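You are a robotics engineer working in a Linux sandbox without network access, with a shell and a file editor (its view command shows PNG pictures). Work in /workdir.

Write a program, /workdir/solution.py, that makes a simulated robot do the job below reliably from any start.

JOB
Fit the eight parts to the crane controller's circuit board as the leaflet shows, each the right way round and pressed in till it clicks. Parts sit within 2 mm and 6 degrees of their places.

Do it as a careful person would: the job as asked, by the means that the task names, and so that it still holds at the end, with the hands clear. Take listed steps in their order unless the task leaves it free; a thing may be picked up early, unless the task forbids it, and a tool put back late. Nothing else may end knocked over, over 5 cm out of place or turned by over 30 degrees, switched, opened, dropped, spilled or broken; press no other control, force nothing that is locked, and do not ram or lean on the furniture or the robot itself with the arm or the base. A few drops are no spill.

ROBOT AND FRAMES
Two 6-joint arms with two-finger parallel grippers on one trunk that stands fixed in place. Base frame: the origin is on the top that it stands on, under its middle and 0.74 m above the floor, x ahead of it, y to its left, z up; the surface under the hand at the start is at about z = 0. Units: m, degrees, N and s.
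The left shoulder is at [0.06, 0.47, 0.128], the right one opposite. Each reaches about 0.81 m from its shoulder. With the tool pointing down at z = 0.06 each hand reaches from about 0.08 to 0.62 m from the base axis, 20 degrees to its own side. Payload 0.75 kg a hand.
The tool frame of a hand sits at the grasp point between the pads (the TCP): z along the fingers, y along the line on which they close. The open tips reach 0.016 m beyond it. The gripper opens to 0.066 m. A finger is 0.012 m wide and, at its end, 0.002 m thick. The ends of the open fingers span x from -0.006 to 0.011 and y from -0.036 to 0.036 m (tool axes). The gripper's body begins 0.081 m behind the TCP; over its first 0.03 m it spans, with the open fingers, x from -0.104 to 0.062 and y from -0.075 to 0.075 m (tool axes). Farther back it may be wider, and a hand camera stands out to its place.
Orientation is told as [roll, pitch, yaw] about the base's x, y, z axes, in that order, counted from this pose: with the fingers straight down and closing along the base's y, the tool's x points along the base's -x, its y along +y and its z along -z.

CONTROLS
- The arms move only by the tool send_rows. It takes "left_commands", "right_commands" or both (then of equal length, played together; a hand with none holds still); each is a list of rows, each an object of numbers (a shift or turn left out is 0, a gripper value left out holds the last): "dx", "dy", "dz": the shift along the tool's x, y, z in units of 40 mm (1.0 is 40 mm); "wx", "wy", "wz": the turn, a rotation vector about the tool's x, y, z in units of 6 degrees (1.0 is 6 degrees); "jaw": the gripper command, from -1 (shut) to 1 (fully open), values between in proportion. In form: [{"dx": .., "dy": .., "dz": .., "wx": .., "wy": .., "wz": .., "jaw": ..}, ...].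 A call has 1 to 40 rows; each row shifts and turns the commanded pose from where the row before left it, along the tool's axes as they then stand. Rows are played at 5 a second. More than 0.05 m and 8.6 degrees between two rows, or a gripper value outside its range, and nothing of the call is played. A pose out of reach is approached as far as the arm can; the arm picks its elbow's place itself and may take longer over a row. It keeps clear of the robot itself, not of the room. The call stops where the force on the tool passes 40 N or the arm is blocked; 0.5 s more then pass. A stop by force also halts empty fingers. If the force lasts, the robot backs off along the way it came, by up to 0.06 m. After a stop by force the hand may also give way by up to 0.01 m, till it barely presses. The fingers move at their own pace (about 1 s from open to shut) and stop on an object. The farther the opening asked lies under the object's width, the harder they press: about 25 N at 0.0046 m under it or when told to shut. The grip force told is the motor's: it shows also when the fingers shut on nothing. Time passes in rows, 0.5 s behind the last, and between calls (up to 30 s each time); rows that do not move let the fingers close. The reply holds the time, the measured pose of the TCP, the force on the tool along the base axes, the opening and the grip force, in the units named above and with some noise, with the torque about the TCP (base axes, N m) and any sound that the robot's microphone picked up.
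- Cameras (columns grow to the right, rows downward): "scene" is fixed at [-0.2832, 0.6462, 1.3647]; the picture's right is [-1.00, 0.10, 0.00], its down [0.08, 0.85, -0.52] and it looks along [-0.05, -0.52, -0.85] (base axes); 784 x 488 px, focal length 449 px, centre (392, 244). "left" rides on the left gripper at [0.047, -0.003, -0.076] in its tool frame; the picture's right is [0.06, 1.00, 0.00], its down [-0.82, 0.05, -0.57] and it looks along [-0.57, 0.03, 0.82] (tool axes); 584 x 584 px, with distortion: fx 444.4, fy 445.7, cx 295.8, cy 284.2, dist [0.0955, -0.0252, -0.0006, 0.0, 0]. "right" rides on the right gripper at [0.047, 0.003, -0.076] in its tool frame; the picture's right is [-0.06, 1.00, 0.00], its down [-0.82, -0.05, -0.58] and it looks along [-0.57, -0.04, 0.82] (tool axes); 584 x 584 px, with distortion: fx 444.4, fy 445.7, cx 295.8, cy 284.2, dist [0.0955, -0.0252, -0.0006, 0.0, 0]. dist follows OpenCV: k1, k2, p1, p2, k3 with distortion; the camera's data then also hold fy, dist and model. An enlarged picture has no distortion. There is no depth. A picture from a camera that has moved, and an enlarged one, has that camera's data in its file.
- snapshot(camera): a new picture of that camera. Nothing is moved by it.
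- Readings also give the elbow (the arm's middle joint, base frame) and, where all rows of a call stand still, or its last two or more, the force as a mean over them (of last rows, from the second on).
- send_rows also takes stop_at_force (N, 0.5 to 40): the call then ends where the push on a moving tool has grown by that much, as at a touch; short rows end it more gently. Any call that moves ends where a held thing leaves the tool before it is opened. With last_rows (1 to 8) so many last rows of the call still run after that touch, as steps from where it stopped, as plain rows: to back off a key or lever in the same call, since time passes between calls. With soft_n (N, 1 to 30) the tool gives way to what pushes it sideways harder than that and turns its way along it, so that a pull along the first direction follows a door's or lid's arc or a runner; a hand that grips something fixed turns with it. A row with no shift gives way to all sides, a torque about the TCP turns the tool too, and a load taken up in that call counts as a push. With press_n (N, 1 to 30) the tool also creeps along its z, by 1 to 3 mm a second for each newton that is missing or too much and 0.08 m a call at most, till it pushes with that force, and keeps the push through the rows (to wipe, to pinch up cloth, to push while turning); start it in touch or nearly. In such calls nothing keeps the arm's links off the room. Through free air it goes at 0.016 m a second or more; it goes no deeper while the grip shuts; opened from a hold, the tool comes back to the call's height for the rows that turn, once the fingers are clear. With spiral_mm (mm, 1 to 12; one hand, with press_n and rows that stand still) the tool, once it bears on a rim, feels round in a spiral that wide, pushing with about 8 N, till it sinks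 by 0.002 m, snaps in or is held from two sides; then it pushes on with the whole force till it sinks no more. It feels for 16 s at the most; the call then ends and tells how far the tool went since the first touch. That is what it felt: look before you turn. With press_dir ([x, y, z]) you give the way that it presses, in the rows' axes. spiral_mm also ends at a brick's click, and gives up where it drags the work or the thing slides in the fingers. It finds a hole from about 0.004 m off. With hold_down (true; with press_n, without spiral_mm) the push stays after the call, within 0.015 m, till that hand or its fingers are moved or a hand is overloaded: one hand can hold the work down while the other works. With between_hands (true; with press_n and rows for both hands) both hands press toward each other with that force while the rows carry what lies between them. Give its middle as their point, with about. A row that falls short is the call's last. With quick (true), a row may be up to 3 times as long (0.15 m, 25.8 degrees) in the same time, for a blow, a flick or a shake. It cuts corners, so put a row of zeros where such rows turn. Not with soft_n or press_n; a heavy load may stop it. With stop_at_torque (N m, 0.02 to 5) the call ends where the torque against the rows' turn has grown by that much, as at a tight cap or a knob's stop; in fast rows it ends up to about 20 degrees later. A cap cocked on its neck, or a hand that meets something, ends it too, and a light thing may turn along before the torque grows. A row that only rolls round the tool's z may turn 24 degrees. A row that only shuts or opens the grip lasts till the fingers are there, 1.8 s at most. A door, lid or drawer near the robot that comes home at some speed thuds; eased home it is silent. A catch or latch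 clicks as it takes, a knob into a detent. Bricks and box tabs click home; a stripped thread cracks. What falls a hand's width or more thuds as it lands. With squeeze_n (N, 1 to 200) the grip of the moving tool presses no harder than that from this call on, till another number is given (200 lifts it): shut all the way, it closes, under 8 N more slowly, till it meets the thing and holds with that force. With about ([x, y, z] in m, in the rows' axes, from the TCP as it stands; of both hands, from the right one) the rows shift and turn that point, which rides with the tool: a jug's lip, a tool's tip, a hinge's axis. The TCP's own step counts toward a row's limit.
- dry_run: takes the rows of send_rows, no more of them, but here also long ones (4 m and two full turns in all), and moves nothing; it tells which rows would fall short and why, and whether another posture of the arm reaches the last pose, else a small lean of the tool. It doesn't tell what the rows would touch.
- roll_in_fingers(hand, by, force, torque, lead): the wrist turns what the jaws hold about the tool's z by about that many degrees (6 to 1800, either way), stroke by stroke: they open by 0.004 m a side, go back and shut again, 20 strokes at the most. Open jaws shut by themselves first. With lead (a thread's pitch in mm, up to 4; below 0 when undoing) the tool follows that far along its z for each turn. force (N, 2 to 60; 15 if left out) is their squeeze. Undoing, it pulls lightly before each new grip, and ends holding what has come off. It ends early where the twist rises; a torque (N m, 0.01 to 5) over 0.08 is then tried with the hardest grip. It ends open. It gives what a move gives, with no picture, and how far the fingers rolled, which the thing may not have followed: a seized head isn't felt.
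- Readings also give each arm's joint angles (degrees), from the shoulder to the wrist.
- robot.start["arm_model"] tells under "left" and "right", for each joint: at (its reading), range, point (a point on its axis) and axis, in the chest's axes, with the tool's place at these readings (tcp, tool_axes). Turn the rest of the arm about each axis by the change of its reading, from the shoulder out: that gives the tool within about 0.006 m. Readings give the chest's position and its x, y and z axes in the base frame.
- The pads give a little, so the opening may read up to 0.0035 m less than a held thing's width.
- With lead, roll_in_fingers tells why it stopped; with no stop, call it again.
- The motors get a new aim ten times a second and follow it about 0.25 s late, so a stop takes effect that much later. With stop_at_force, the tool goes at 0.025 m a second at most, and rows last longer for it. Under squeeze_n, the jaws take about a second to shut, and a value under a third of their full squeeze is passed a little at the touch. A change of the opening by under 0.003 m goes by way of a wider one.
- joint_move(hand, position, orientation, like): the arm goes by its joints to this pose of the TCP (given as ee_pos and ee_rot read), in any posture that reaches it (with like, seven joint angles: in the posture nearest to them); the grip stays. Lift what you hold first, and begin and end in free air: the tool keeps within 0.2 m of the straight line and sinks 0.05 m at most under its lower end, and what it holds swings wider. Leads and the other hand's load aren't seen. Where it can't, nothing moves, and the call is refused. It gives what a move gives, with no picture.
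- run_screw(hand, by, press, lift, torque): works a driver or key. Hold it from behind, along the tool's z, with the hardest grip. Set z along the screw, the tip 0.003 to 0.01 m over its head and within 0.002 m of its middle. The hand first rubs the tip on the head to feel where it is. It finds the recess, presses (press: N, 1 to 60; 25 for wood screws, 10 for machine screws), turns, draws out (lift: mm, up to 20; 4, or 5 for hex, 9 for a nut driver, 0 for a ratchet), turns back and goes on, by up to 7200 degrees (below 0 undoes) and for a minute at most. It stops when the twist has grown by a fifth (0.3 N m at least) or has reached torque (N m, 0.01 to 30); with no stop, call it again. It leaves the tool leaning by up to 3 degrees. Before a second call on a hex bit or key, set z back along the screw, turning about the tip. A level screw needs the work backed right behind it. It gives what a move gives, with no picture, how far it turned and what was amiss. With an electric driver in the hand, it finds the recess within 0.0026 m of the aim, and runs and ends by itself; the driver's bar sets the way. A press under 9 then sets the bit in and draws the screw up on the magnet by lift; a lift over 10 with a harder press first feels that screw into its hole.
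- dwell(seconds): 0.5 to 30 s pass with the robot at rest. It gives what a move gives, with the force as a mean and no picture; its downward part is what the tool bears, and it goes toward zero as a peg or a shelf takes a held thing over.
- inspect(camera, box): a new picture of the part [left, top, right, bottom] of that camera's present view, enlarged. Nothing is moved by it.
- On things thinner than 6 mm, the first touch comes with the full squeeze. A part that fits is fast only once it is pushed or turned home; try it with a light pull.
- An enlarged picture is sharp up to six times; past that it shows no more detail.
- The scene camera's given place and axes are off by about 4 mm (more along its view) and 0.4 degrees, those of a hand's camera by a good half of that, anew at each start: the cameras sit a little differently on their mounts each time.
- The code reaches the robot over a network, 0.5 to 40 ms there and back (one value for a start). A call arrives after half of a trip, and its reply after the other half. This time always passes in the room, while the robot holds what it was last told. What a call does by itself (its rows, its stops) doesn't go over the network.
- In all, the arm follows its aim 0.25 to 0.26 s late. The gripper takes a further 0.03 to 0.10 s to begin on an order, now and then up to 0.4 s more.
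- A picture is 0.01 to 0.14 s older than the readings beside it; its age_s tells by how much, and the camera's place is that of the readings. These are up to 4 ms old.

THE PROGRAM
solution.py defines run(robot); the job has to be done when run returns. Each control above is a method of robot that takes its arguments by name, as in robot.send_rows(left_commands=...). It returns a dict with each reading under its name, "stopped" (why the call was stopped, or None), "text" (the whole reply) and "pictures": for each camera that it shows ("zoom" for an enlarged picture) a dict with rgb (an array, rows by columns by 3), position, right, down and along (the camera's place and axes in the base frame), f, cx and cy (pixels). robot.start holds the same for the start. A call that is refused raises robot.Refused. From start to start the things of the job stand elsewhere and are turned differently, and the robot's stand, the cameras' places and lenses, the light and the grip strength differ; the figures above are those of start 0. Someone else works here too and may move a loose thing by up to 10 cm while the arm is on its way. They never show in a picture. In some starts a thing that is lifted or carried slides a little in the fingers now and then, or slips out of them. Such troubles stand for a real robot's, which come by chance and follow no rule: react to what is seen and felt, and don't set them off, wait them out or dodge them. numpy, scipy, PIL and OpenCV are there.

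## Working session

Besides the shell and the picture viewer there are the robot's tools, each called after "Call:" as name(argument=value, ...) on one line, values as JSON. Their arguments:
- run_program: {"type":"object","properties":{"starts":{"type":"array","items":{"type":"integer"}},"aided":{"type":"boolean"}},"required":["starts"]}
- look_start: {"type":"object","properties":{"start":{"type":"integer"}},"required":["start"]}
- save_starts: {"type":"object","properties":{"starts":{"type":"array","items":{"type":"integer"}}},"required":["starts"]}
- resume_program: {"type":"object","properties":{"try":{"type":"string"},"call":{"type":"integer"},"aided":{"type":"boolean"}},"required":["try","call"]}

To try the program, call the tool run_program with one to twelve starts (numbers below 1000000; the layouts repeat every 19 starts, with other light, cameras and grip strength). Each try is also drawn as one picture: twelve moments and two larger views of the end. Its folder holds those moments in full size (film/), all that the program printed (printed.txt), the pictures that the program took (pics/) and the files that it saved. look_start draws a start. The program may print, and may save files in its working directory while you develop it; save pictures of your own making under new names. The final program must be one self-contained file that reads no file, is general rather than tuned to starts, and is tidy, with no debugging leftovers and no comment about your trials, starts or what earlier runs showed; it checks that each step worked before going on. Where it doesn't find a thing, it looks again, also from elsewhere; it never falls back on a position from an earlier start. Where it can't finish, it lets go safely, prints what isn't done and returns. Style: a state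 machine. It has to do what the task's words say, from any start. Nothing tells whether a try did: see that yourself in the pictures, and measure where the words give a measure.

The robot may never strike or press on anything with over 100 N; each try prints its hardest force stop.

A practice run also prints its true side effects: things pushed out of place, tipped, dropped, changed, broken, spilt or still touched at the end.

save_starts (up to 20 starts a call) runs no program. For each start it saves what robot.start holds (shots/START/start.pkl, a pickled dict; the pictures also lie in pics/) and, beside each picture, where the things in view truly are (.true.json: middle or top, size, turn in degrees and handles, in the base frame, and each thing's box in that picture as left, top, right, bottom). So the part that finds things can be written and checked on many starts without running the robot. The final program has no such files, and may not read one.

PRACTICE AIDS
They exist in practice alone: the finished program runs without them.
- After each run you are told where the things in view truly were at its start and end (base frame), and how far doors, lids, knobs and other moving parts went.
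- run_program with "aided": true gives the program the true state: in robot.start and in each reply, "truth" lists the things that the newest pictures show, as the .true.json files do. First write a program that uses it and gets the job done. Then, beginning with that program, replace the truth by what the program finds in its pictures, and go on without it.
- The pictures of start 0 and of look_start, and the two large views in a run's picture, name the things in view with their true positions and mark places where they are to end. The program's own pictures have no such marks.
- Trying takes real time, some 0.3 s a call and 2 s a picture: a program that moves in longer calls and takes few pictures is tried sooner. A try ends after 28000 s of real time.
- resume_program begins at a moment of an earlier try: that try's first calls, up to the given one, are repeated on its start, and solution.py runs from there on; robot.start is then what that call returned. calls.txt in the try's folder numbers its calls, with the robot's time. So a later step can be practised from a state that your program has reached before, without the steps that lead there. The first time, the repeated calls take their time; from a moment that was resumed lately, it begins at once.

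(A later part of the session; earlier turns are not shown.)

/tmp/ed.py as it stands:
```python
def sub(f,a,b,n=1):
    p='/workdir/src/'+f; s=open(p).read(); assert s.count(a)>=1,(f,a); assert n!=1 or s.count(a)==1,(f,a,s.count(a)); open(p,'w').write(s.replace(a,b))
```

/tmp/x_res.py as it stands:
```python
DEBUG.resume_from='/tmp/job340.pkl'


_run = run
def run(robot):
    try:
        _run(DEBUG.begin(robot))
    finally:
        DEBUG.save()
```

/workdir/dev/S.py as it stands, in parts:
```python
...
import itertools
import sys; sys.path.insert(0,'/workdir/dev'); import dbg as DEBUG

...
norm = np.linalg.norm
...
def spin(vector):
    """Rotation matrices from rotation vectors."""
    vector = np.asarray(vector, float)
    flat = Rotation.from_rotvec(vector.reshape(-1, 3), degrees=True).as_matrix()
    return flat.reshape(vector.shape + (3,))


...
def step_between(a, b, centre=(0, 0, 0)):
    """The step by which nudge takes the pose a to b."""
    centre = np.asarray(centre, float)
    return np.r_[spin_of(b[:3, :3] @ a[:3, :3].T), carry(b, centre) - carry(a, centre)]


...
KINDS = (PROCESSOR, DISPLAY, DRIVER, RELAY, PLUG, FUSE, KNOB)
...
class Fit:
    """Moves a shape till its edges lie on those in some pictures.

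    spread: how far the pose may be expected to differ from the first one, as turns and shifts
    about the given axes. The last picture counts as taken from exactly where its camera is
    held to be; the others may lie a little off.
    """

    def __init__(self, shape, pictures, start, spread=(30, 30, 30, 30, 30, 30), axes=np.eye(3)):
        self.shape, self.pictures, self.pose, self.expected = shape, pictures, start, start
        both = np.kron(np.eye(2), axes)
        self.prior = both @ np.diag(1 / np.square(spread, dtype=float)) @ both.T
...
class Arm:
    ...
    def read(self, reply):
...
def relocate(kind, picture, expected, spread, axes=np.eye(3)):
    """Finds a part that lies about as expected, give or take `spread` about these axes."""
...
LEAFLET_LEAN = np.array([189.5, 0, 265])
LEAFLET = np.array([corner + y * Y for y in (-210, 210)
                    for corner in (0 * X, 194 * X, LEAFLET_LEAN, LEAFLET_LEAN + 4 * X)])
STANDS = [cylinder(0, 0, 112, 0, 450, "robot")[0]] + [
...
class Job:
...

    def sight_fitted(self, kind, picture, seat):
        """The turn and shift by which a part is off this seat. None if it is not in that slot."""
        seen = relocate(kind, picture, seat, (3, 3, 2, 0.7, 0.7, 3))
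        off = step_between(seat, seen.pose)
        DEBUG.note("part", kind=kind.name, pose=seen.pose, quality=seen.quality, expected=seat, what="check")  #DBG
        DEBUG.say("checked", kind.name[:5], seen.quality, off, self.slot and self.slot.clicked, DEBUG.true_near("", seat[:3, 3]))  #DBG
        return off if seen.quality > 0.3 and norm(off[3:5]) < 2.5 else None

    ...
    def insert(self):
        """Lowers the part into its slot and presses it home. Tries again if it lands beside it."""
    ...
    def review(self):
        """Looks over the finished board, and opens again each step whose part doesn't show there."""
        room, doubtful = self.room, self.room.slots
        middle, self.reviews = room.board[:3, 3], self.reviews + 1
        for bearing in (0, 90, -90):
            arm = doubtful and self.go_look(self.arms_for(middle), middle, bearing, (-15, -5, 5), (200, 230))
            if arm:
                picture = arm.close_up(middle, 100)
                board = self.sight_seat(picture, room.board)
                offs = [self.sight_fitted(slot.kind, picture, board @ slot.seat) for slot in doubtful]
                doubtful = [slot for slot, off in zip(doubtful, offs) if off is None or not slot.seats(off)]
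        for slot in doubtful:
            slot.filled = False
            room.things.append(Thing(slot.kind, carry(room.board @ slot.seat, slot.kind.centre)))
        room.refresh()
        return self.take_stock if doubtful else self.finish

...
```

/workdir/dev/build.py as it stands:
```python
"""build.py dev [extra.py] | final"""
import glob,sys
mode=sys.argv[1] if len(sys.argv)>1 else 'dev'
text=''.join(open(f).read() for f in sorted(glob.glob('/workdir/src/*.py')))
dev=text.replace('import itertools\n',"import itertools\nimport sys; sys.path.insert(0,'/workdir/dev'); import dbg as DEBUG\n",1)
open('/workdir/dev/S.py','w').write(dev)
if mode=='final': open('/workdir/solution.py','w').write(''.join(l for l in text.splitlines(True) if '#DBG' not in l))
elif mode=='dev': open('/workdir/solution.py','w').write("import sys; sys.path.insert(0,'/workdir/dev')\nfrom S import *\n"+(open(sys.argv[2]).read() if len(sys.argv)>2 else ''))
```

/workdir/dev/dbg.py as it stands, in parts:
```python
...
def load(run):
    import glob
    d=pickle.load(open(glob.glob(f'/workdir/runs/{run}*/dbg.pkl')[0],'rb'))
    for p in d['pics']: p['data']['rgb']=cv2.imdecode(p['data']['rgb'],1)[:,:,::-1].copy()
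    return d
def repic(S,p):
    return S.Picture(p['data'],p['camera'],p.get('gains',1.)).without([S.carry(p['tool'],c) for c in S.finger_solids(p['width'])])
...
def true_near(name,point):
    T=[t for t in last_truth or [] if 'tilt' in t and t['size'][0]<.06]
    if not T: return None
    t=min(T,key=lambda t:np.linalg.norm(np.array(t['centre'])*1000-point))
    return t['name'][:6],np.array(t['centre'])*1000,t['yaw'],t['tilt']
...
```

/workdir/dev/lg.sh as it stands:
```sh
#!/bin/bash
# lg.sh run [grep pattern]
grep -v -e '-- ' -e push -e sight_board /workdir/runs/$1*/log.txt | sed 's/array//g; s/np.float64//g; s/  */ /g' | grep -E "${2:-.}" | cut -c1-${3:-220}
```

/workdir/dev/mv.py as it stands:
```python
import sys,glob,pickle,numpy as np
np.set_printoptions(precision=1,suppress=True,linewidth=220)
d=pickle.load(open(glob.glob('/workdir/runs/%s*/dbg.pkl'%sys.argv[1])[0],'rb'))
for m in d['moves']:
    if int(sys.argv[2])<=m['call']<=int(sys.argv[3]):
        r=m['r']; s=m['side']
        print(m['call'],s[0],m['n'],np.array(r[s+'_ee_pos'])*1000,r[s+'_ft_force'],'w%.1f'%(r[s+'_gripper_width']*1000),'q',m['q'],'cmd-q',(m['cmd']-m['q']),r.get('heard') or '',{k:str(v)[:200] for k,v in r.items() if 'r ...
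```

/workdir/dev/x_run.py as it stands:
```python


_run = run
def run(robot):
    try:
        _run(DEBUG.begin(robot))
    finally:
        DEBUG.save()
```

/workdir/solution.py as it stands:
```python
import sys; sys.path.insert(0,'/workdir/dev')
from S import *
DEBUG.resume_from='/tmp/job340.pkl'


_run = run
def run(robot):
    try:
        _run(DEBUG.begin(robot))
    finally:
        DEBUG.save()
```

View /workdir/start0/pics/000_scene.png

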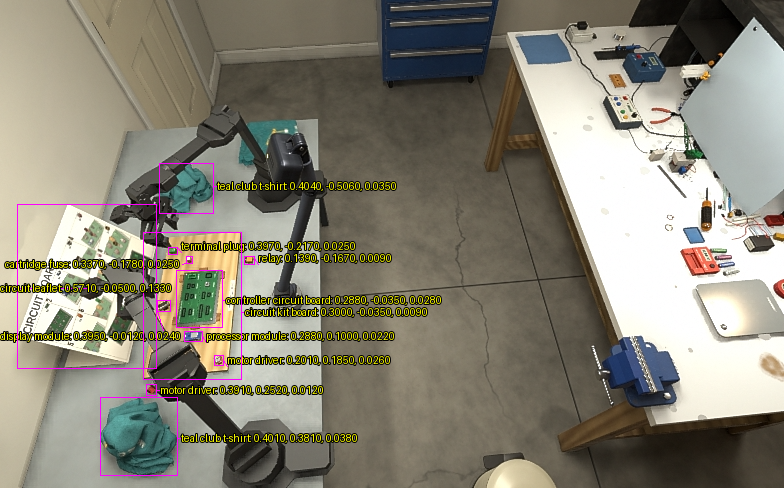

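```bash
cd /workdir && python - <<'E'
exec(open('/tmp/ed.py').read())
sub('f_room.py','for corner in (0 * X, 194 * X, LEAFLET_LEAN, LEAFLET_LEAN + 4 * X)])','for corner in (-4 * X, 194 * X, LEAFLET_LEAN - 4 * X, LEAFLET_LEAN + 4 * X)])')
sub('h_job.py','''    def sight_fitted(self, kind, picture, seat):''','''    def sight_fitted(self, kind, picture, seat, quality=0.3):''')
sub('h_job.py','''(3, 3, 2, 0.7, 0.7, 3))''','''(5, 5, 2, 1, 1, 2))''')
sub('h_job.py','''seen.quality > 0.3 and norm(off[3:5]) < 2.5''','''seen.quality > quality and norm(off[3:5]) < 2.5''')
sub('h_job.py','''board @ slot.seat) for slot in doubtful]''','''board @ slot.seat, 0.48) for slot in doubtful]''')
E
cat > dev/cf.py <<'E'
"""re-runs the seat checks offline"""
import sys; sys.path.insert(0,'/workdir/dev')
import dbg,S
from S import *
K={k.name:k for k in KINDS}; D={}
for run in sys.argv[1:]:
    d=dbg.load(run)
    for n in d['notes']:
        if n['tag']=='part' and n.get('what')=='check':
            p=d['pics'][n['pic']]; pic=dbg.repic(S,p); k=K[n['kind']]; dbg.last_truth=p['truth']
            tr=dbg.true_near('',n['expected'][:3,3])
            seen=relocate(k,pic,n['expected'],(5,5,2,1,1,2)); off=step_between(n['expected'],seen.pose)
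            top=norm((off[3:]+spin(off[:3])@(k.top*Z))[:2])
            if tr[3]>3 or top>1.1 or off[5]>1.5 or seen.quality<.45: print(run,n['call'],k.name[:5],'q %.2f top %.2f'%(seen.quality,top),off,tr[3])
E
python dev/build.py dev /tmp/x_res.py
(timeout 500 python dev/cf.py 020_start10 020_start13 019_start2 019_start8 022 > /tmp/a.txt & timeout 500 python dev/cf.py 020_start12 020_start5 020_start15 019_start4 019_start9 > /tmp/b.txt; wait); cat /tmp/a.txt /tmp/b.txt
```

```text
020_start10 472 motor q 0.83 top 0.17 [-0.03 -0.06  0.08 -0.14 -0.04  1.52] 0
020_start13 324 cartr q 0.63 top 3.79 [-11.11   2.15   0.53  -1.3   -0.54   0.03] 11
020_start13 340 cartr q 0.69 top 4.21 [-12.27   1.3    0.12  -0.92  -0.55   1.06] 12
020_start13 364 cartr q 0.65 top 3.16 [-12.86  -0.75  -0.08   0.18  -1.81  -0.07] 11
019_start2 318 motor q 0.12 top 3.25 [ 2.51  7.62 -0.92 -0.18 -0.2  -0.53] 0
019_start2 503 motor q 0.60 top 1.02 [ 5.14  1.12  1.08 -0.48  1.13  2.74] 0
022 369 termi q 0.31 top 0.20 [ 0.32 -0.69 -0.38  0.18  0.3  -0.21] 0
022 369 cartr q 0.65 top 3.25 [-12.95  -0.74  -0.1    0.17  -1.76   0.04] 11
022 371 cartr q 0.63 top 3.77 [-9.72 -2.05 -0.02  0.51 -0.01  1.44] 11
020_start12 425 motor q 0.62 top 0.81 [ 0.01 -0.68 -0.51 -0.52  0.03  1.71] 0
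020_start12 425 motor q 0.83 top 0.37 [-0.13 -0.33  0.07 -0.22 -0.    2.55] 0
020_start5 107 proce q 0.78 top 0.21 [ 1.61 -0.51 -0.07  0.04  0.26  1.53] 1
020_start15 130 proce q 0.75 top 0.88 [-3.92 -1.05  0.    0.14 -0.21  1.28] 4
020_start15 286 relay q 0.68 top 1.07 [-4.72 -1.26 -0.4  -0.42 -1.84  1.71] 0
019_start4 402 motor q 0.85 top 0.11 [-0.09  0.11  0.68 -0.15  0.02  1.53] 0
019_start9 331 cartr q 0.44 top 0.35 [ 2.07 -0.1  -0.05  0.1   1.15  0.64] 0
019_start9 362 cartr q 0.00 top 0.00 [0. 0. 0. 0. 0. 0.] 0
```

Call:
resume_program(try="020_start13", call=340, aided=true)

```text
start 13: the program ran to its end; ended at 635 s after 60 calls; force stops 0; side effects: none; picture: runs/023_start13/film.png
truly, at the start (base frame, m): display module middle [0.459, 0.148, 0.01], turned 10.0 degrees; motor driver middle [0.264, 0.258, 0.012], turned 119.0 degrees; motor driver middle [0.327, 0.164, 0.026], turned 142.0 degrees; relay middle [0.192, -0.303, 0.014], turned 40.0 degrees; terminal plug middle [0.291, -0.166, 0.025], turned -16.0 degrees; cartridge fuse middle [0.386, -0.022, 0.025], turned 124.0 degrees; controller circuit board middle [0.288, -0.035, 0.028], turned -90.0 degrees; circuit kit board middle [0.3, -0.035, 0.009], turned -90.0 degrees; teal club t-shirt middle [0.401, 0.381, 0.038], its own corners (two of the hem, then the upper outer ends) [[0.319, 0.394, 0.002], [0.411, 0.408, 0.002], [0.42, 0.281, 0.001], [0.345, 0.457, 0.002]], the middle of its top edge [0.491, 0.322, 0.001], 16% lying open; circuit leaflet middle [0.571, 0.019, 0.133], turned -90.0 degrees
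truly, at the end (base frame, m): processor module middle [0.262, 0.021, 0.033], turned -90.0 degrees; display module middle [0.316, 0.021, 0.035], turned -90.0 degrees; motor driver middle [0.262, -0.034, 0.037], turned -90.0 degrees; motor driver middle [0.316, -0.034, 0.037], turned -90.0 degrees; relay middle [0.317, -0.072, 0.039], turned -90.0 degrees; terminal plug middle [0.317, -0.106, 0.036], turned -91.0 degrees; cartridge fuse middle [0.263, -0.106, 0.036], turned -90.0 degrees; speed knob middle [0.263, -0.072, 0.04], turned 1.0 degrees; teal club t-shirt middle [0.401, 0.381, 0.038], its own corners (two of the hem, then the upper outer ends) [[0.319, 0.394, 0.002], [0.411, 0.408, 0.002], [0.42, 0.281, 0.001], [0.345, 0.457, 0.002]], the middle of its top edge [0.491, 0.322, 0.001], 16% lying open; teal club t-shirt middle [0.404, -0.506, 0.035], its own corners (two of the hem, then the upper outer ends) [[0.431, -0.55, 0.001], [0.393, -0.51, 0.001], [0.429, -0.396, 0.001], [0.438, -0.477, 0.001]], the middle of its top edge [0.423, -0.483, 0.066], 16% lying open; folded club t-shirt middle [0.09, -0.713, 0.031], turned -89.0 degrees; folded club t-shirt middle [0.099, -0.708, 0.01], turned -91.0 degrees; controller circuit board middle [0.288, -0.034, 0.028], turned -90.0 degrees; circuit kit board middle [0.3, -0.035, 0.009], turned -90.0 degrees
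All eight parts are fitted.
```

```bash
cd /workdir && sed 's/array//g; s/  */ /g' runs/023_start13/log.txt | cut -c1-170 | sed -n '/revisit/,$p' | head -24; dev/lg.sh 020_start15 '^\[(12[0-9]|13[0-9]|14[0-9]) ' 170; python dev/build.py dev dev/x_run.py
```

```text
[379 600s] -- revisit
[380 607s] -- check
[382 608s] board 0.57 447 [-0.21 -0.18 0.17 0.41 -0.22 0.1 ]
[382 608s] checked cartr 0.66 [-7.14 -0.43 0.04 0.03 0.33 0.25] True ('cartri', ([ 263., -105., 38.]), -90.0, 11)
[382 608s] -- press
[386 613s] push 7 [-0.27 -0.14 -0.17 0.65 -1.15 3.94] [-0.2 -1.2 10.4] None
[387 614s] push 11 [-0.47 0.07 -0.16 0.29 -2.72 3.04] [-0.2 -2.5 15.8] None
[388 615s] push 15 [-0.47 -0.03 -0.16 0.32 -2.81 2.85] [ 0.7 -1. 20.1] None
[389 616s] push 19 [-0.47 0.07 -0.26 0.19 -2.82 2.74] [-0.9 -3.7 23.1] None
[390 616s] push 23 [-0.47 0.07 -0.26 0.19 -2.82 2.64] [ 0.8 0.7 27.6] None
[391 617s] push 27 [-0.37 0.07 -0.26 0.18 -2.79 2.54] [ 2. 1.8 32.8] None
[393 619s] -- check
[395 620s] board 0.57 426 [-0.26 -0.13 0.21 0.33 -0.1 0.13]
[395 620s] checked cartr 0.50 [-4.26 -2.04 0.46 0.86 -1.49 0.2 ] True ('cartri', ([ 263., -106., 36.]), -90.0, 0)
[395 620s] -- tick_off
[395 620s] -- take_stock
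[395 620s] -- review
[397 624s] board 0.47 1647 [ 0.05 -0.16 0.15 0.35 0.46 0.01]
[397 624s] checked proce 0.73 [ 0.1 0.76 -0.01 -0.19 -0.27 0.25] None ('proces', ([262., 21., 33.]), -90.0, 0)
[397 624s] checked displ 0.69 [-0.39 0.12 -0.25 0.19 -0.21 -0.63] None ('displa', ([316., 21., 35.]), -90.0, 0)
[397 624s] checked motor 0.69 [-0.12 0.73 -0.12 -0.53 0. 0.73] None ('motor ', ([316., -34., 37.]), -90.0, 0)
[397 624s] checked motor 0.80 [-0.01 0. 0.06 -0.07 0.04 1.04] None ('motor ', ([262., -34., 37.]), -90.0, 0)
[397 624s] checked relay 0.77 [ 0.36 -0.36 0.07 -0.16 0.59 0.31] None ('relay', ([317., -72., 39.]), -90.0, 0)
[397 624s] checked termi 0.29 [ 0.08 -0.62 -0.27 0.14 0.22 -0.16] None ('termin', ([ 317., -106., 36.]), -91.0, 0)
[130 273s] board 0.53 1269 [ 0.05 -0.05 0.13 0.04 -0.14 0.06]
[130 273s] checked proce 0.75 [-3.75 -0.94 -0.01 0.11 -0.2 1.29] True ('proces', ([162., -30., 34.]), -90.0, 4)
[147 290s] board 0.52 1226 [ 0.05 -0.07 0.1 0.03 -0.21 0.23]
[147 290s] checked proce 0.77 [-0.13 -0.06 0.01 0.05 -0.02 0.13] True ('proces', ([162., -31., 33.]), -90.0, 0)
[147 290s] plan display module right fits width 26 41 slant 0 0 
```

Call:
run_program(starts=[11,16,17,18,2,1], aided=true)

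```text
start 11: the program ran to its end; ended at 713 s after 488 calls; force stops 0; side effects: none; picture: runs/024_start11/film.png
truly, at the start (base frame, m): display module middle [0.277, 0.179, 0.024], turned -80.0 degrees; motor driver middle [0.083, 0.121, 0.026], turned 146.0 degrees; motor driver middle [0.098, -0.087, 0.026], turned -136.0 degrees; relay middle [0.28, -0.262, 0.027], turned 102.0 degrees; terminal plug middle [0.034, -0.179, 0.011], turned -151.0 degrees; cartridge fuse middle [0.339, 0.027, 0.011], turned 171.0 degrees; speed knob middle [0.22, -0.32, 0.008], turned 128.0 degrees; circuit leaflet middle [0.471, -0.046, 0.133], turned -91.0 degrees; controller circuit board middle [0.188, -0.035, 0.028], turned -90.0 degrees; circuit kit board middle [0.2, -0.035, 0.009], turned -90.0 degrees; teal club t-shirt middle [0.301, 0.381, 0.038], its own corners (two of the hem, then the upper outer ends) [[0.219, 0.394, 0.002], [0.311, 0.408, 0.002], [0.32, 0.281, 0.001], [0.245, 0.457, 0.002]], the middle of its top edge [0.391, 0.322, 0.001], 16% lying open; teal club t-shirt middle [0.304, -0.506, 0.035], its own corners (two of the hem, then the upper outer ends) [[0.331, -0.55, 0.001], [0.293, -0.51, 0.001], [0.329, -0.396, 0.001], [0.338, -0.477, 0.001]], the middle of its top edge [0.323, -0.483, 0.066], 16% lying open
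truly, at the end (base frame, m): processor module middle [0.162, 0.02, 0.033], turned -90.0 degrees; display module middle [0.216, 0.02, 0.035], turned -90.0 degrees; motor driver middle [0.162, -0.035, 0.037], turned -90.0 degrees; motor driver middle [0.216, -0.035, 0.037], turned -90.0 degrees; relay middle [0.216, -0.074, 0.039], turned -90.0 degrees; terminal plug middle [0.216, -0.107, 0.036], turned -90.0 degrees; cartridge fuse middle [0.162, -0.107, 0.036], turned 89.0 degrees; speed knob middle [0.162, -0.073, 0.04], turned -180.0 degrees; teal club t-shirt middle [0.301, 0.381, 0.038], its own corners (two of the hem, then the upper outer ends) [[0.219, 0.394, 0.002], [0.311, 0.408, 0.002], [0.32, 0.281, 0.001], [0.245, 0.457, 0.002]], the middle of its top edge [0.391, 0.322, 0.001], 16% lying open; teal club t-shirt middle [0.304, -0.506, 0.035], its own corners (two of the hem, then the upper outer ends) [[0.331, -0.55, 0.001], [0.293, -0.51, 0.001], [0.329, -0.396, 0.001], [0.338, -0.477, 0.001]], the middle of its top edge [0.323, -0.483, 0.066], 16% lying open; folded club t-shirt middle [-0.01, -0.713, 0.031], turned -89.0 degrees; folded club t-shirt middle [-0.001, -0.708, 0.01], turned -91.0 degrees; controller circuit board middle [0.188, -0.035, 0.028], turned -90.0 degrees; circuit kit board middle [0.2, -0.035, 0.009], turned -90.0 degrees
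Setback: the display module doesn't go in as it is held
All eight parts are fitted.

start 16: the program ran to its end; ended at 574 s after 367 calls; force stops 0; side effects: none; picture: runs/024_start16/film.png
truly, at the start (base frame, m): processor module middle [0.178, 0.25, 0.008], turned -148.0 degrees; display module middle [0.355, -0.019, 0.024], turned -38.0 degrees; motor driver middle [0.266, 0.259, 0.011], turned 42.0 degrees; motor driver middle [0.148, 0.092, 0.026], turned -152.0 degrees; relay middle [0.253, -0.219, 0.027], turned -103.0 degrees; terminal plug middle [0.133, -0.25, 0.025], turned 18.0 degrees; cartridge fuse middle [0.132, -0.008, 0.025], turned 37.0 degrees; speed knob middle [0.336, -0.163, 0.021], turned 133.0 degrees; controller circuit board middle [0.238, -0.035, 0.028], turned -90.0 degrees; circuit kit board middle [0.25, -0.035, 0.009], turned -90.0 degrees; circuit leaflet middle [0.513, 0.001, 0.133], turned -90.0 degrees; teal club t-shirt middle [0.351, 0.381, 0.038], its own corners (two of the hem, then the upper outer ends) [[0.269, 0.394, 0.002], [0.361, 0.408, 0.002], [0.37, 0.281, 0.001], [0.295, 0.457, 0.002]], the middle of its top edge [0.441, 0.322, 0.001], 16% lying open; teal club t-shirt middle [0.354, -0.506, 0.035], its own corners (two of the hem, then the upper outer ends) [[0.381, -0.55, 0.001], [0.343, -0.51, 0.001], [0.379, -0.396, 0.001], [0.388, -0.477, 0.001]], the middle of its top edge [0.373, -0.483, 0.066], 16% lying open
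truly, at the end (base frame, m): processor module middle [0.211, 0.02, 0.033], turned -90.0 degrees; display module middle [0.265, 0.019, 0.035], turned -90.0 degrees; motor driver middle [0.211, -0.035, 0.037], turned -90.0 degrees; motor driver middle [0.265, -0.035, 0.037], turned -90.0 degrees; relay middle [0.265, -0.074, 0.039], turned -90.0 degrees; terminal plug middle [0.265, -0.107, 0.036], turned -90.0 degrees; cartridge fuse middle [0.211, -0.107, 0.036], turned -90.0 degrees; speed knob middle [0.211, -0.073, 0.04], turned -17.0 degrees; teal club t-shirt middle [0.351, 0.381, 0.038], its own corners (two of the hem, then the upper outer ends) [[0.269, 0.394, 0.002], [0.361, 0.408, 0.002], [0.37, 0.281, 0.001], [0.295, 0.457, 0.002]], the middle of its top edge [0.441, 0.322, 0.001], 16% lying open; teal club t-shirt middle [0.354, -0.506, 0.035], its own corners (two of the hem, then the upper outer ends) [[0.381, -0.55, 0.001], [0.343, -0.51, 0.001], [0.379, -0.396, 0.001], [0.388, -0.477, 0.001]], the middle of its top edge [0.373, -0.483, 0.066], 16% lying open; folded club t-shirt middle [0.04, -0.713, 0.031], turned -89.0 degrees; folded club t-shirt middle [0.049, -0.708, 0.01], turned -91.0 degrees; controller circuit board middle [0.237, -0.035, 0.028], turned -90.0 degrees; circuit kit board middle [0.25, -0.035, 0.009], turned -90.0 degrees
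All eight parts are fitted.

start 17: the program ran to its end; ended at 599 s after 380 calls; force stops 0; side effects: none; picture: runs/024_start17/film.png
truly, at the start (base frame, m): processor module middle [0.435, 0.055, 0.014], turned -107.0 degrees; display module middle [0.397, 0.227, 0.011], turned -75.0 degrees; motor driver middle [0.132, 0.162, 0.012], turned -171.0 degrees; motor driver middle [0.303, 0.188, 0.026], turned -131.0 degrees; relay middle [0.2, -0.065, 0.027], turned 68.0 degrees; terminal plug middle [0.2, -0.01, 0.025], turned -94.0 degrees; cartridge fuse middle [0.369, -0.181, 0.025], turned 130.0 degrees; speed knob middle [0.356, -0.268, 0.021], turned 132.0 degrees; controller circuit board middle [0.288, -0.035, 0.028], turned -90.0 degrees; circuit kit board middle [0.3, -0.035, 0.009], turned -90.0 degrees; circuit leaflet middle [0.58, 0.008, 0.133], turned -89.0 degrees; teal club t-shirt middle [0.401, 0.381, 0.038], its own corners (two of the hem, then the upper outer ends) [[0.319, 0.394, 0.002], [0.411, 0.408, 0.002], [0.42, 0.281, 0.001], [0.345, 0.457, 0.002]], the middle of its top edge [0.491, 0.322, 0.001], 16% lying open; teal club t-shirt middle [0.404, -0.506, 0.035], its own corners (two of the hem, then the upper outer ends) [[0.431, -0.55, 0.001], [0.393, -0.51, 0.001], [0.429, -0.396, 0.001], [0.438, -0.477, 0.001]], the middle of its top edge [0.423, -0.483, 0.066], 16% lying open
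truly, at the end (base frame, m): processor module middle [0.261, 0.02, 0.033], turned -90.0 degrees; display module middle [0.315, 0.02, 0.035], turned -90.0 degrees; motor driver middle [0.261, -0.035, 0.037], turned -90.0 degrees; motor driver middle [0.315, -0.035, 0.037], turned -90.0 degrees; relay middle [0.315, -0.074, 0.039], turned -90.0 degrees; terminal plug middle [0.315, -0.107, 0.036], turned -90.0 degrees; cartridge fuse middle [0.261, -0.107, 0.036], turned -90.0 degrees; speed knob middle [0.261, -0.073, 0.04], turned -17.0 degrees; teal club t-shirt middle [0.401, 0.381, 0.038], its own corners (two of the hem, then the upper outer ends) [[0.319, 0.394, 0.002], [0.411, 0.408, 0.002], [0.42, 0.281, 0.001], [0.345, 0.457, 0.002]], the middle of its top edge [0.491, 0.322, 0.001], 16% lying open; teal club t-shirt middle [0.404, -0.506, 0.035], its own corners (two of the hem, then the upper outer ends) [[0.431, -0.55, 0.001], [0.393, -0.51, 0.001], [0.429, -0.396, 0.001], [0.438, -0.477, 0.001]], the middle of its top edge [0.423, -0.483, 0.066], 16% lying open; folded club t-shirt middle [0.09, -0.713, 0.031], turned -89.0 degrees; folded club t-shirt middle [0.099, -0.708, 0.01], turned -91.0 degrees; controller circuit board middle [0.287, -0.035, 0.028], turned -90.0 degrees
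All eight parts are fitted.

start 18: the program ran to its end; ended at 620 s after 385 calls; force stops 0; side effects: none; picture: runs/024_start18/film.png
truly, at the start (base frame, m): processor module middle [0.429, -0.089, 0.014], turned 70.0 degrees; display module middle [0.265, 0.161, 0.024], turned 177.0 degrees; motor driver middle [0.303, 0.202, 0.026], turned 60.0 degrees; motor driver middle [0.458, 0.079, 0.011], turned -168.0 degrees; relay middle [0.138, -0.254, 0.014], turned 57.0 degrees; terminal plug middle [0.268, -0.156, 0.025], turned -179.0 degrees; cartridge fuse middle [0.21, 0.122, 0.025], turned -47.0 degrees; speed knob middle [0.14, -0.179, 0.008], turned 8.0 degrees; controller circuit board middle [0.288, -0.035, 0.028], turned -90.0 degrees; circuit kit board middle [0.3, -0.035, 0.009], turned -90.0 degrees; teal club t-shirt middle [0.401, 0.381, 0.038], its own corners (two of the hem, then the upper outer ends) [[0.319, 0.394, 0.002], [0.411, 0.408, 0.002], [0.42, 0.281, 0.001], [0.345, 0.457, 0.002]], the middle of its top edge [0.491, 0.322, 0.001], 16% lying open; circuit leaflet middle [0.578, -0.105, 0.133], turned -91.0 degrees; teal club t-shirt middle [0.404, -0.506, 0.035], its own corners (two of the hem, then the upper outer ends) [[0.431, -0.55, 0.001], [0.393, -0.51, 0.001], [0.429, -0.396, 0.001], [0.438, -0.477, 0.001]], the middle of its top edge [0.423, -0.483, 0.066], 16% lying open
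truly, at the end (base frame, m): processor module middle [0.261, 0.019, 0.033], turned -90.0 degrees; display module middle [0.315, 0.02, 0.035], turned -90.0 degrees; motor driver middle [0.315, -0.035, 0.037], turned -90.0 degrees; motor driver middle [0.261, -0.035, 0.037], turned -90.0 degrees; relay middle [0.316, -0.074, 0.039], turned -90.0 degrees; terminal plug middle [0.315, -0.107, 0.036], turned -90.0 degrees; cartridge fuse middle [0.261, -0.107, 0.036], turned 90.0 degrees; speed knob middle [0.261, -0.073, 0.04], turned 120.0 degrees; teal club t-shirt middle [0.401, 0.381, 0.038], its own corners (two of the hem, then the upper outer ends) [[0.319, 0.394, 0.002], [0.411, 0.408, 0.002], [0.42, 0.281, 0.001], [0.345, 0.457, 0.002]], the middle of its top edge [0.491, 0.322, 0.001], 16% lying open; teal club t-shirt middle [0.404, -0.506, 0.035], its own corners (two of the hem, then the upper outer ends) [[0.431, -0.55, 0.001], [0.393, -0.51, 0.001], [0.429, -0.396, 0.001], [0.438, -0.477, 0.001]], the middle of its top edge [0.423, -0.483, 0.066], 16% lying open; folded club t-shirt middle [0.09, -0.713, 0.031], turned -89.0 degrees; folded club t-shirt middle [0.099, -0.708, 0.01], turned -91.0 degrees; controller circuit board middle [0.287, -0.035, 0.028], turned -90.0 degrees; circuit kit board middle [0.3, -0.035, 0.009], turned -90.0 degrees
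All eight parts are fitted.

start 2: the program ran to its end; ended at 733 s after 485 calls; force stops 0; side effects: none; picture: runs/024_start2/film.png
truly, at the start (base frame, m): processor module middle [0.154, 0.052, 0.022], turned 14.0 degrees; motor driver middle [0.195, 0.198, 0.012], turned -4.0 degrees; motor driver middle [0.245, 0.152, 0.026], turned 153.0 degrees; relay middle [0.31, -0.224, 0.027], turned 121.0 degrees; terminal plug middle [0.33, -0.308, 0.025], turned -136.0 degrees; cartridge fuse middle [0.354, -0.007, 0.025], turned -50.0 degrees; speed knob middle [0.103, -0.23, 0.008], turned 166.0 degrees; controller circuit board middle [0.238, -0.085, 0.028], turned -90.0 degrees; circuit kit board middle [0.25, -0.085, 0.009], turned -90.0 degrees; circuit leaflet middle [0.524, -0.037, 0.133], turned -89.0 degrees; teal club t-shirt middle [0.351, 0.331, 0.038], its own corners (two of the hem, then the upper outer ends) [[0.269, 0.344, 0.002], [0.361, 0.358, 0.002], [0.37, 0.231, 0.001], [0.295, 0.407, 0.002]], the middle of its top edge [0.441, 0.272, 0.001], 16% lying open
truly, at the end (base frame, m): processor module middle [0.211, -0.031, 0.033], turned -90.0 degrees; display module middle [0.265, -0.03, 0.035], turned -90.0 degrees; motor driver middle [0.212, -0.086, 0.037], turned -90.0 degrees; motor driver middle [0.266, -0.086, 0.037], turned -90.0 degrees; relay middle [0.266, -0.124, 0.039], turned -89.0 degrees; terminal plug middle [0.266, -0.158, 0.036], turned -90.0 degrees; cartridge fuse middle [0.212, -0.158, 0.036], turned 90.0 degrees; speed knob middle [0.212, -0.124, 0.04], turned 177.0 degrees; teal club t-shirt middle [0.351, 0.331, 0.038], its own corners (two of the hem, then the upper outer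 ends) [[0.269, 0.344, 0.002], [0.361, 0.358, 0.002], [0.37, 0.231, 0.001], [0.295, 0.407, 0.002]], the middle of its top edge [0.441, 0.272, 0.001], 16% lying open; teal club t-shirt middle [0.354, -0.557, 0.035], its own corners (two of the hem, then the upper outer ends) [[0.38, -0.6, 0.001], [0.343, -0.56, 0.001], [0.379, -0.447, 0.001], [0.388, -0.527, 0.001]], the middle of its top edge [0.373, -0.533, 0.066], 16% lying open; controller circuit board middle [0.238, -0.086, 0.028], turned -90.0 degrees; circuit kit board middle [0.25, -0.085, 0.009], turned -90.0 degrees
Setback: the processor module doesn't go in as it is held
Setback: the fingers don't get round the processor module
All eight parts are fitted.

start 1: the program ran to its end; ended at 668 s after 407 calls; force stops 0; side effects: none; picture: runs/024_start1/film.png
truly, at the start (base frame, m): processor module middle [0.36, 0.0, 0.008], turned -68.0 degrees; display module middle [0.034, 0.169, 0.01], turned 38.0 degrees; motor driver middle [0.154, 0.241, 0.012], turned -169.0 degrees; motor driver middle [0.213, 0.213, 0.026], turned 122.0 degrees; relay middle [0.301, -0.215, 0.027], turned 177.0 degrees; terminal plug middle [0.264, -0.197, 0.025], turned 52.0 degrees; speed knob middle [0.337, -0.077, 0.01], turned -85.0 degrees; controller circuit board middle [0.188, -0.035, 0.028], turned -90.0 degrees; circuit leaflet middle [0.479, -0.036, 0.133], turned -91.0 degrees; circuit kit board middle [0.2, -0.035, 0.009], turned -90.0 degrees; teal club t-shirt middle [0.301, 0.381, 0.038], its own corners (two of the hem, then the upper outer ends) [[0.219, 0.394, 0.002], [0.311, 0.408, 0.002], [0.32, 0.281, 0.001], [0.245, 0.457, 0.002]], the middle of its top edge [0.391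, 0.322, 0.001], 16% lying open
truly, at the end (base frame, m): processor module middle [0.162, 0.02, 0.033], turned -90.0 degrees; display module middle [0.216, 0.02, 0.035], turned -90.0 degrees; motor driver middle [0.162, -0.035, 0.037], turned -90.0 degrees; motor driver middle [0.216, -0.035, 0.037], turned -90.0 degrees; relay middle [0.216, -0.074, 0.039], turned -90.0 degrees; terminal plug middle [0.216, -0.107, 0.036], turned -90.0 degrees; cartridge fuse middle [0.162, -0.108, 0.036], turned 90.0 degrees; speed knob middle [0.162, -0.073, 0.04], turned -105.0 degrees; teal club t-shirt middle [0.301, 0.381, 0.038], its own corners (two of the hem, then the upper outer ends) [[0.219, 0.394, 0.002], [0.311, 0.408, 0.002], [0.32, 0.281, 0.001], [0.245, 0.457, 0.002]], the middle of its top edge [0.391, 0.322, 0.001], 16% lying open; teal club t-shirt middle [0.304, -0.506, 0.035], its own corners (two of the hem, then the upper outer ends) [[0.331, -0.55, 0.001], [0.293, -0.51, 0.001], [0.329, -0.396, 0.001], [0.338, -0.477, 0.001]], the middle of its top edge [0.323, -0.483, 0.066], 16% lying open; controller circuit board middle [0.188, -0.035, 0.028], turned -90.0 degrees; circuit kit board middle [0.2, -0.035, 0.009], turned -90.0 degrees; folded club t-shirt middle [-0.01, -0.713, 0.031], turned -89.0 degrees; folded club t-shirt middle [-0.001, -0.708, 0.01], turned -91.0 degrees
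Setback: the motor driver is not where it was
All eight parts are fitted.
```

```bash
cd /workdir && grep -n -B22 -m1 "TROUBLE" runs/024_start11/log.txt | grep -v -e '-- ' | sed 's/array//g; s/  */ /g' | cut -c1-160; echo; grep -n -B26 -A32 -m1 "TROUBLE" runs/024_start2/log.txt | grep -v -e '-- ' | sed 's/array//g; s/  */ /g' | cut -c1-160; timeout 300 python dev/dipstat.py 024; grep -c -- '-- press' runs/024*/log.txt
```

```text
145-[209 337s] push 23 [-0.38 0.23 0.03 -0.13 0.51 5.89] [ 2.6 -7.5 27.6] None
146-[210 338s] push 27 [-0.38 0.23 0.03 -0.13 0.51 5.79] [ 2.2 -5.1 30.7] None
147-[212 339s] held 0.64 265.76 [-0.14 -0.51 0.02 -0.21 0.04 0.08]
148-[212 339s] board 0.62 252 [-0.01 0.03 0. -0.35 0.16 -0. ]
149-[212 339s] pressed [-0.29 -0.19 0.11 0.16 0.82 6.28]
150-[214 340s] held 0.65 259.93 [-0.03 0.67 -0.09 0.33 0.01 -0.19]
151-[214 340s] board 0.60 270 [-0.1 -0.01 -0.02 -0.1 0.12 0.17]
153-[219 347s] dipped [-0.1 0.02 -0.16 -0.23 -0.08 6.35] [-0.3 -0.3 11.5] None
154-[220 348s] push 7 [-0.4 0.03 -0.2 -0.33 -0.24 6.22] [ 1. -1.2 11.5] None
155-[221 349s] push 11 [-0.4 0.02 0. -0.32 -0.14 6.22] [ 0. 2.7 13.9] None
156-[222 350s] push 15 [-0.4 0.02 0. -0.42 -0.04 6.12] [ 0.6 -3.5 17.6] None
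157-[223 350s] push 19 [-0.4 0.02 0. -0.42 -0.04 6.02] [ 1. -2.9 22.3] None
158-[224 351s] push 23 [-0.4 0.13 0. -0.46 0.06 6.02] [-0.4 4.6 22.8] None
159-[225 352s] push 27 [-0.4 0.33 0.1 -0.44 0.26 5.83] [ 0.3 -1.7 29. ] None
160-[226 353s] push 31 [-0.4 0.33 0.1 -0.54 0.15 5.83] [ 1.3 -5.5 33.3] None
161-[228 354s] held 0.63 262.63 [ 0.03 -0.45 0.03 -0.27 -0.01 0.18]
162-[228 354s] board 0.61 256 [-0.06 0.01 0.03 -0.19 0.27 0.07]
163-[228 354s] pressed [-0.55 -0.15 0.09 0.14 0.25 6.28]
164-[230 355s] held 0.66 260.85 [-0.06 0.61 0.01 0.28 0.03 -0.14]
165-[230 355s] board 0.60 274 [-0.1 -0. -0.04 -0.23 0.01 0.56]
167:[230 355s] TROUBLE the display module doesn't go in as it is held 

48-[80 170s] plan processor module left fits width 26 41 slant 0 0 
50-[82 178s] relocated 0.88 517.35 [-0.27 0.74 0.03 0.28 0.32 -0.04]
51-[86 184s] reach [-0.03 0.95 1.07] [-0.6 -1.9 3.3]
52-[87 185s] gripped 25.00 26
53-[89 186s] held 0.83 435.55 [ 0.18 -0.11 -0.2 -0.08 0.01 0.33]
55-[93 192s] held 0.72 315.73 [-0.28 -0.85 0. -0.09 0.05 0.2 ]
56-[93 192s] board 0.57 745 [ 0.04 -0. -0.01 -0.16 -0.18 -0.11]
58-[101 203s] dipped [-0.71 -0.2 0.09 0.22 1. 4.69] [-0.4 -0.9 6.5] None
59-[102 204s] push 7 [-0.61 -0.1 0.09 -0.03 1.23 4.42] [ 2.5 -8.7 10.5] None
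60-[103 205s] push 11 [-0.21 -0.11 0.1 -0.32 1.85 2.9 ] [-1.1 1.4 9.7] None
61-[104 206s] push 15 [-0.21 -0.11 0.09 -0.32 1.95 2.4 ] [ 1. -2.2 16.7] None
62-[105 206s] push 19 [-0.21 -0.11 0.09 -0.13 2.05 2.1 ] [ 2. -5.7 23. ] None
63-[106 207s] push 23 [-0.21 -0.11 0.09 -0.13 2.05 2. ] [-2. 2.9 22.6] None
64-[107 208s] push 27 [-0.11 -0.11 0.1 -0.22 2.08 1.93] [ 1.3 -3.8 26.4] None
65-[108 208s] push 31 [-0.01 -0.01 0.08 -0.38 2.62 -0.76] [ 0.3 -1.6 27.8] None
66-[109 209s] push 35 [ 0.19 -0.01 0.09 -0.86 2.77 -1.91] [ 1. -7.7 36.5] None
67-[111 210s] held 0.73 313.65 [ 0.11 13.39 -0.19 1.47 -0.04 -5.78]
68-[111 210s] board 0.56 650 [ 0.05 0.06 -0.04 -0.35 0.44 0.09]
69-[111 210s] pressed [13.57 0.08 0.3 -0.29 3.85 4.3 ]
70-[113 211s] held 0.74 348.78 [-0.16 0.14 0.06 0.02 0.04 -0.03]
71-[113 211s] board 0.57 743 [ 0.08 0.03 -0.02 -0.4 0.62 0.51]
73:[113 211s] TROUBLE the processor module doesn't go in as it is held 
76-[116 218s] down [-0.11 -0.16 0.29 0.7 1.3 3.49] [ 0.1 -1.2 9. ]
79-[123 225s] seen [('proces', 546, 396, 0.78)] (([189., 93., 22.]), 0, 0, 'low 13.7') TRUE ('proces', ([193., 92., 22.]), 0.0, 0)
82-[123 225s] plan processor module right fits width 26 41 slant 0 0 
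84-[126 237s] relocated 0.68 397.03 [ 0.14 -0.28 0.1 -0.56 -0.31 -0.2 ]
85-[133 246s] reach [1.87 1.18 2.9 ] [ 3.9 11.5 0.3]
86-[141 256s] reach [ 2.22 -2.68 -14.28] [0. 3.9 3.2]
87-[141 256s] TROUBLE the fingers don't get round the processor module 
91-[147 269s] seen [('proces', 550, 374, 0.72)] (([189., 93., 21.]), 0, 0, 'low 13.4') TRUE ('proces', ([193., 92., 22.]), 0.0, 0)
94-[147 269s] plan processor module right fits width 26 41 slant 0 0 
96-[150 282s] relocated 0.68 385.37 [ 0.05 -0.2 0.03 -0.47 -0.24 -0.43]
97-[157 292s] reach [1.43 0.61 4.49] [ 2. 11.1 0.8]
98-[165 302s] reach [0.39 0.7 0.56] [1. 5.7 2.1]
99-[166 303s] gripped 25.20 26
100-[168 305s] held 0.68 296.21 [ 0.06 0.16 0.69 -0.04 0.33 0.01]
102-[171 310s] held 0.63 207.08 [-0.21 0.69 0.07 0.21 0.03 -0.29]
103-[171 310s] board 0.60 264 [ 0.02 -0.08 -0.02 -1.07 0.29 0.28]
105-[175 315s] dipped [ 0.17 -0.2 -0.12 0.57 0.63 5.44] [-0.2 -0.1 10.6] None
0 350 n 1 first 1 elbow 117.0 miss med/90/max [1.5 1.5 1.5] calls 7.0 sank [0.3 0.3 0.3]
350 420 n 13 first 13 elbow 105.0 miss med/90/max [0.5 1.  1.3] calls 6.2 sank [0.  0.6 1.2]
420 470 n 15 first 15 elbow 91.0 miss med/90/max [0.4 0.7 1.2] calls 6.3 sank [0.  0.1 0.6]
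470 520 n 17 first 10 elbow 79.0 miss med/90/max [0.6 1.7 2.2] calls 6.2 sank [0.  0.1 0.7]
520 560 n 12 first 11 elbow 62.0 miss med/90/max [0.8 1.3 1.8] calls 6.1 sank [0.3 4.2 9.1]
[559.6  47.9   0.    0.3   1.1   7.    9.1] ('024_start18', 168, 'motor d', 'l')
runs/024_start1/log.txt:0
runs/024_start11/log.txt:0
runs/024_start16/log.txt:0
runs/024_start17/log.txt:0
runs/024_start18/log.txt:0
runs/024_start2/log.txt:0
```

```bash
cd /workdir && python dev/mv.py 024_start2 125 141 | cut -c1-170; dev/lg.sh 024_start11 'displa|dipped|pressed|held|board|TROUBLE' 170 | awk -F'[][ ]' '$2>=75 && $2<=275' | grep -v checked | head -60; grep -h 'snap' runs/024*/log.txt | awk '{print $3,$4}' | sed 's/\[.*//' | sort | uniq -c
```

```text
125 r 23 [189.4  86.9  75.1] [-2.0, -14.2, -1.2] w40.8 q [  75.3   51.8   36.9    4.6   91.7 -102.4] cmd-q [-0.1  0.1 -2.   0.2  0.5 -0.2]  
127 r 4 [193.5  84.3  72.7] [-1.9, -6.2, 1.2] w40.8 q [  74.9   51.5   37.9    4.4   91.2 -102.4] cmd-q [-0.2  0.3 -1.3  0.2  0.4 -0. ]  
128 r 4 [193.4  84.   62.2] [-5.3, -18.1, -2.4] w40.8 q [  74.9   53.4   36.1    4.4   92.4 -102.5] cmd-q [-0.1 -0.9  0.5  0.  -0.8  0.1]  
129 r 4 [192.2  86.7  73.4] [-0.3, 2.9, 2.7] w40.8 q [  75.1   51.8   37.     4.3   91.4 -102.4] cmd-q [-0.2 -0.2 -0.4  0.1  0.2 -0.1]  
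130 r 4 [194.3  85.1  70.3] [0.0, 1.3, 3.2] w40.8 q [  74.9   52.    37.4    4.3   91.3 -102.4] cmd-q [-0.1  0.1 -0.7  0.2  0.3 -0. ]  
131 r 4 [190.8  87.5  66.4] [-0.3, 2.9, 2.7] w40.8 q [  75.2   53.    36.1    4.6   91.8 -102.4] cmd-q [-0.3 -0.6  0.5  0.1 -0.2  0.1]  
132 r 4 [193.6  87.   72. ] [-0.9, -3.6, 0.9] w40.8 q [  75.    52.5   36.1    4.5   91.9 -102.4] cmd-q [-0.2 -0.6  0.5  0.1 -0.3  0. ]  
133 r 4 [194.1  85.2  38.2] [3.9, 11.5, 0.3] w40.8 q [  74.9   52.7   42.1    4.3   86.  -102.6] cmd-q [ 0.  -1.2  0.2  0.2 -0.3  0.1]  
134 r 3 [193.9  84.5  67.5] [-0.4, -3.5, -3.0] w40.8 q [  75.    52.5   36.8    4.2   91.9 -102.2] cmd-q [ 0.1 -1.2 -0.6  0.4 -0.1  0.1]  
135 r 4 [190.4  84.1  63. ] [1.2, 7.6, -3.1] w40.8 q [  75.2   53.1   36.6    4.3   92.3 -102.3] cmd-q [ 0.2 -2.2  0.1  0.3 -0.7  0. ]  
136 r 4 [192.1  85.3  73.8] [5.5, 19.9, 1.7] w40.8 q [  75.2   51.9   36.8    4.1   92.  -102.1] cmd-q [ 0.1 -1.6 -0.1  0.2 -0.4 -0.1]  
137 r 4 [192.8  85.1  66.5] [2.7, 13.5, -1.6] w40.8 q [  74.9   52.7   36.8    4.7   91.8 -102.2] cmd-q [ 0.2 -2.  -0.2  0.1 -0.2  0. ]  
138 r 4 [191.   87.9  72.1] [4.8, 16.3, -0.7] w40.8 q [  75.2   53.2   34.6    4.6   93.  -102. ] cmd-q [ 0.  -2.9  2.   0.1 -1.4 -0.1]  
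139 r 4 [194.2  88.2  76.6] [5.4, 19.2, 0.1] w40.8 q [  74.9   52.4   35.3    4.4   92.3 -102.1] cmd-q [ 0.2 -2.8  1.4  0.1 -0.7  0.1]  
140 r 4 [193.   84.4  76. ] [1.4, 4.2, -3.6] w40.8 q [  75.    51.4   37.3    4.3   91.8 -102. ] cmd-q [ 0.2 -1.8 -0.7  0.1 -0.2 -0.1]  
141 r 4 [194.4  88.5  55.3] [0.0, 3.9, 3.2] w40.8 q [  75.    51.5   41.1    4.3   86.6 -102. ] cmd-q [ 0.  -1.1  1.2  0.  -1.   0. ]  
[80 189s] seen [('displa', 427, 72, 0.69)] (([275., 183., 23.]), 100, 0, 'low 12.7') TRUE ('displa', ([277., 179., 24.]), -80.0, 0)
[91 210s] held 0.83 438.35 [ 0.23 -0.06 0.16 -0.35 -0.08 0.35]
[94 216s] held 0.72 328.60 [-0.01 -0.61 0.06 0.1 -0.02 -0.17]
[94 216s] board 0.54 763 [-0.03 0.03 -0.02 0.1 0.13 0.14]
[102 227s] dipped [-0.35 -0.29 -0.45 -0.48 -0.23 5.47] [ 1.9 -1.7 10.1] None
[112 235s] board 0.54 1270 [ 0.02 -0.08 0.07 -0.46 0.5 -0.01]
[112 235s] plan display module left fits width 31 46 slant 0 0 
[120 245s] held 0.80 421.07 [ 0.38 -0.16 -0.23 -0.35 -0.15 0.27]
[123 252s] held 0.71 373.78 [ 0.16 1.06 0.22 0.28 -0.11 0.32]
[123 252s] board 0.55 286 [-0.06 0.04 0.05 -0.49 0.05 -0.15]
[128 259s] dipped [ 0.07 0.04 -0.18 -0.04 0.5 6.04] [ 0.6 -2. 12.9] None
[137 265s] held 0.68 328.07 [ 0.13 5.32 0.09 1.35 0. -0.77]
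[137 265s] board 0.55 256 [ 0.03 -0.11 0.11 -0.56 0.04 0.23]
[137 265s] pressed [-0.56 5.6 0.1 0.26 1.1 4.79]
[139 266s] held 0.67 323.72 [ 0.06 -0.2 0.02 -0.23 -0.24 0.35]
[139 266s] board 0.58 275 [-0.08 -0.01 0.11 -0.45 0.05 0.36]
[147 278s] dipped [-0.16 0.01 -0.31 0.46 -1.23 5.06] [ 1.1 -3.1 11.3] None
[156 284s] held 0.65 276.68 [ 0.1 0.34 0.08 0.35 0.18 -0.53]
[156 284s] board 0.61 257 [-0.07 0.01 0.07 -0.45 0.26 0.08]
[156 284s] pressed [-0.45 0.52 0.01 0.2 0.22 6.02]
[158 285s] held 0.67 275.23 [-0. 0.25 0.07 0.17 0.02 -0.19]
[158 285s] board 0.62 276 [-0.1 -0.03 0.06 -0.66 0.12 0.27]
[166 296s] dipped [-0.13 0.08 0.09 -0.01 -0.39 6.11] [-0.5 0.1 8.7] None
[175 302s] held 0.63 261.07 [-0.05 -0.1 -0.04 -0.09 0. 0.1 ]
[175 302s] board 0.61 256 [-0.09 -0.01 0.14 -0.45 0.16 0.19]
[175 302s] pressed [-0.49 0.27 0.41 0.19 -0.13 6.08]
[177 304s] held 0.67 266.14 [-0.1 0.42 0. 0.23 0.03 -0.19]
[177 304s] board 0.61 271 [-0.09 0. 0.1 -0.5 0.17 0.35]
[185 315s] dipped [-0.2 0.09 -0.21 -0.25 -0. 6.08] [-0.8 -3.1 13.6] None
[194 321s] held 0.64 265.33 [-0.07 -0.41 -0.02 -0.18 -0. 0.02]
[194 321s] board 0.61 255 [-0.04 0.03 0.11 -0.64 0.24 0.14]
[194 321s] pressed [-0.27 -0.16 0.19 0.15 0.27 6.29]
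[196 323s] held 0.64 254.52 [-0.07 0.46 -0.03 0.19 0.03 -0.06]
[196 323s] board 0.59 274 [-0.08 0.01 -0.02 -0.46 0.32 0.04]
[204 333s] dipped [-0.18 -0.07 -0.14 0.1 0.63 6.2 ] [-0.4 -2.7 14. ] None
[212 339s] held 0.64 265.76 [-0.14 -0.51 0.02 -0.21 0.04 0.08]
[212 339s] board 0.62 252 [-0.01 0.03 0. -0.35 0.16 -0. ]
[212 339s] pressed [-0.29 -0.19 0.11 0.16 0.82 6.28]
[214 340s] held 0.65 259.93 [-0.03 0.67 -0.09 0.33 0.01 -0.19]
[214 340s] board 0.60 270 [-0.1 -0.01 -0.02 -0.1 0.12 0.17]
[219 347s] dipped [-0.1 0.02 -0.16 -0.23 -0.08 6.35] [-0.3 -0.3 11.5] None
[228 354s] held 0.63 262.63 [ 0.03 -0.45 0.03 -0.27 -0.01 0.18]
[228 354s] board 0.61 256 [-0.06 0.01 0.03 -0.19 0.27 0.07]
[228 354s] pressed [-0.55 -0.15 0.09 0.14 0.25 6.28]
[230 355s] held 0.66 260.85 [-0.06 0.61 0.01 0.28 0.03 -0.14]
[230 355s] board 0.60 274 [-0.1 -0. -0.04 -0.23 0.01 0.56]
[230 355s] TROUBLE the display module doesn't go in as it is held 
[240 368s] seen [('displa', 548, 39, 0.76)] (([183., 143., 23.]), 90, 0, 'low 13.0') TRUE ('displa', ([185., 141., 24.]), 89.0, 0)
[240 368s] plan display module left fits width 31 46 slant 0 0 
[246 378s] held 0.88 479.97 [-0.65 -0.21 0.27 -0.11 0.16 0.63]
[249 386s] held 0.72 366.84 [-0.07 1.19 0.01 0.36 -0.01 0.22]
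[249 386s] board 0.55 286 [-0.07 0.05 0.03 -0.39 0.28 -0.13]
[257 396s] dipped [-0.08 -0.07 -0.2 0.32 -0.1 4.81] [-0.1 -0.1 8.4] None
[267 405s] board 0.56 358 [-0.07 -0.1 -0.07 -0.22 0.34 0.1 ]
      1 dipped 
     11 push 11
     24 push 15
      1 push 19
     11 push 7
```

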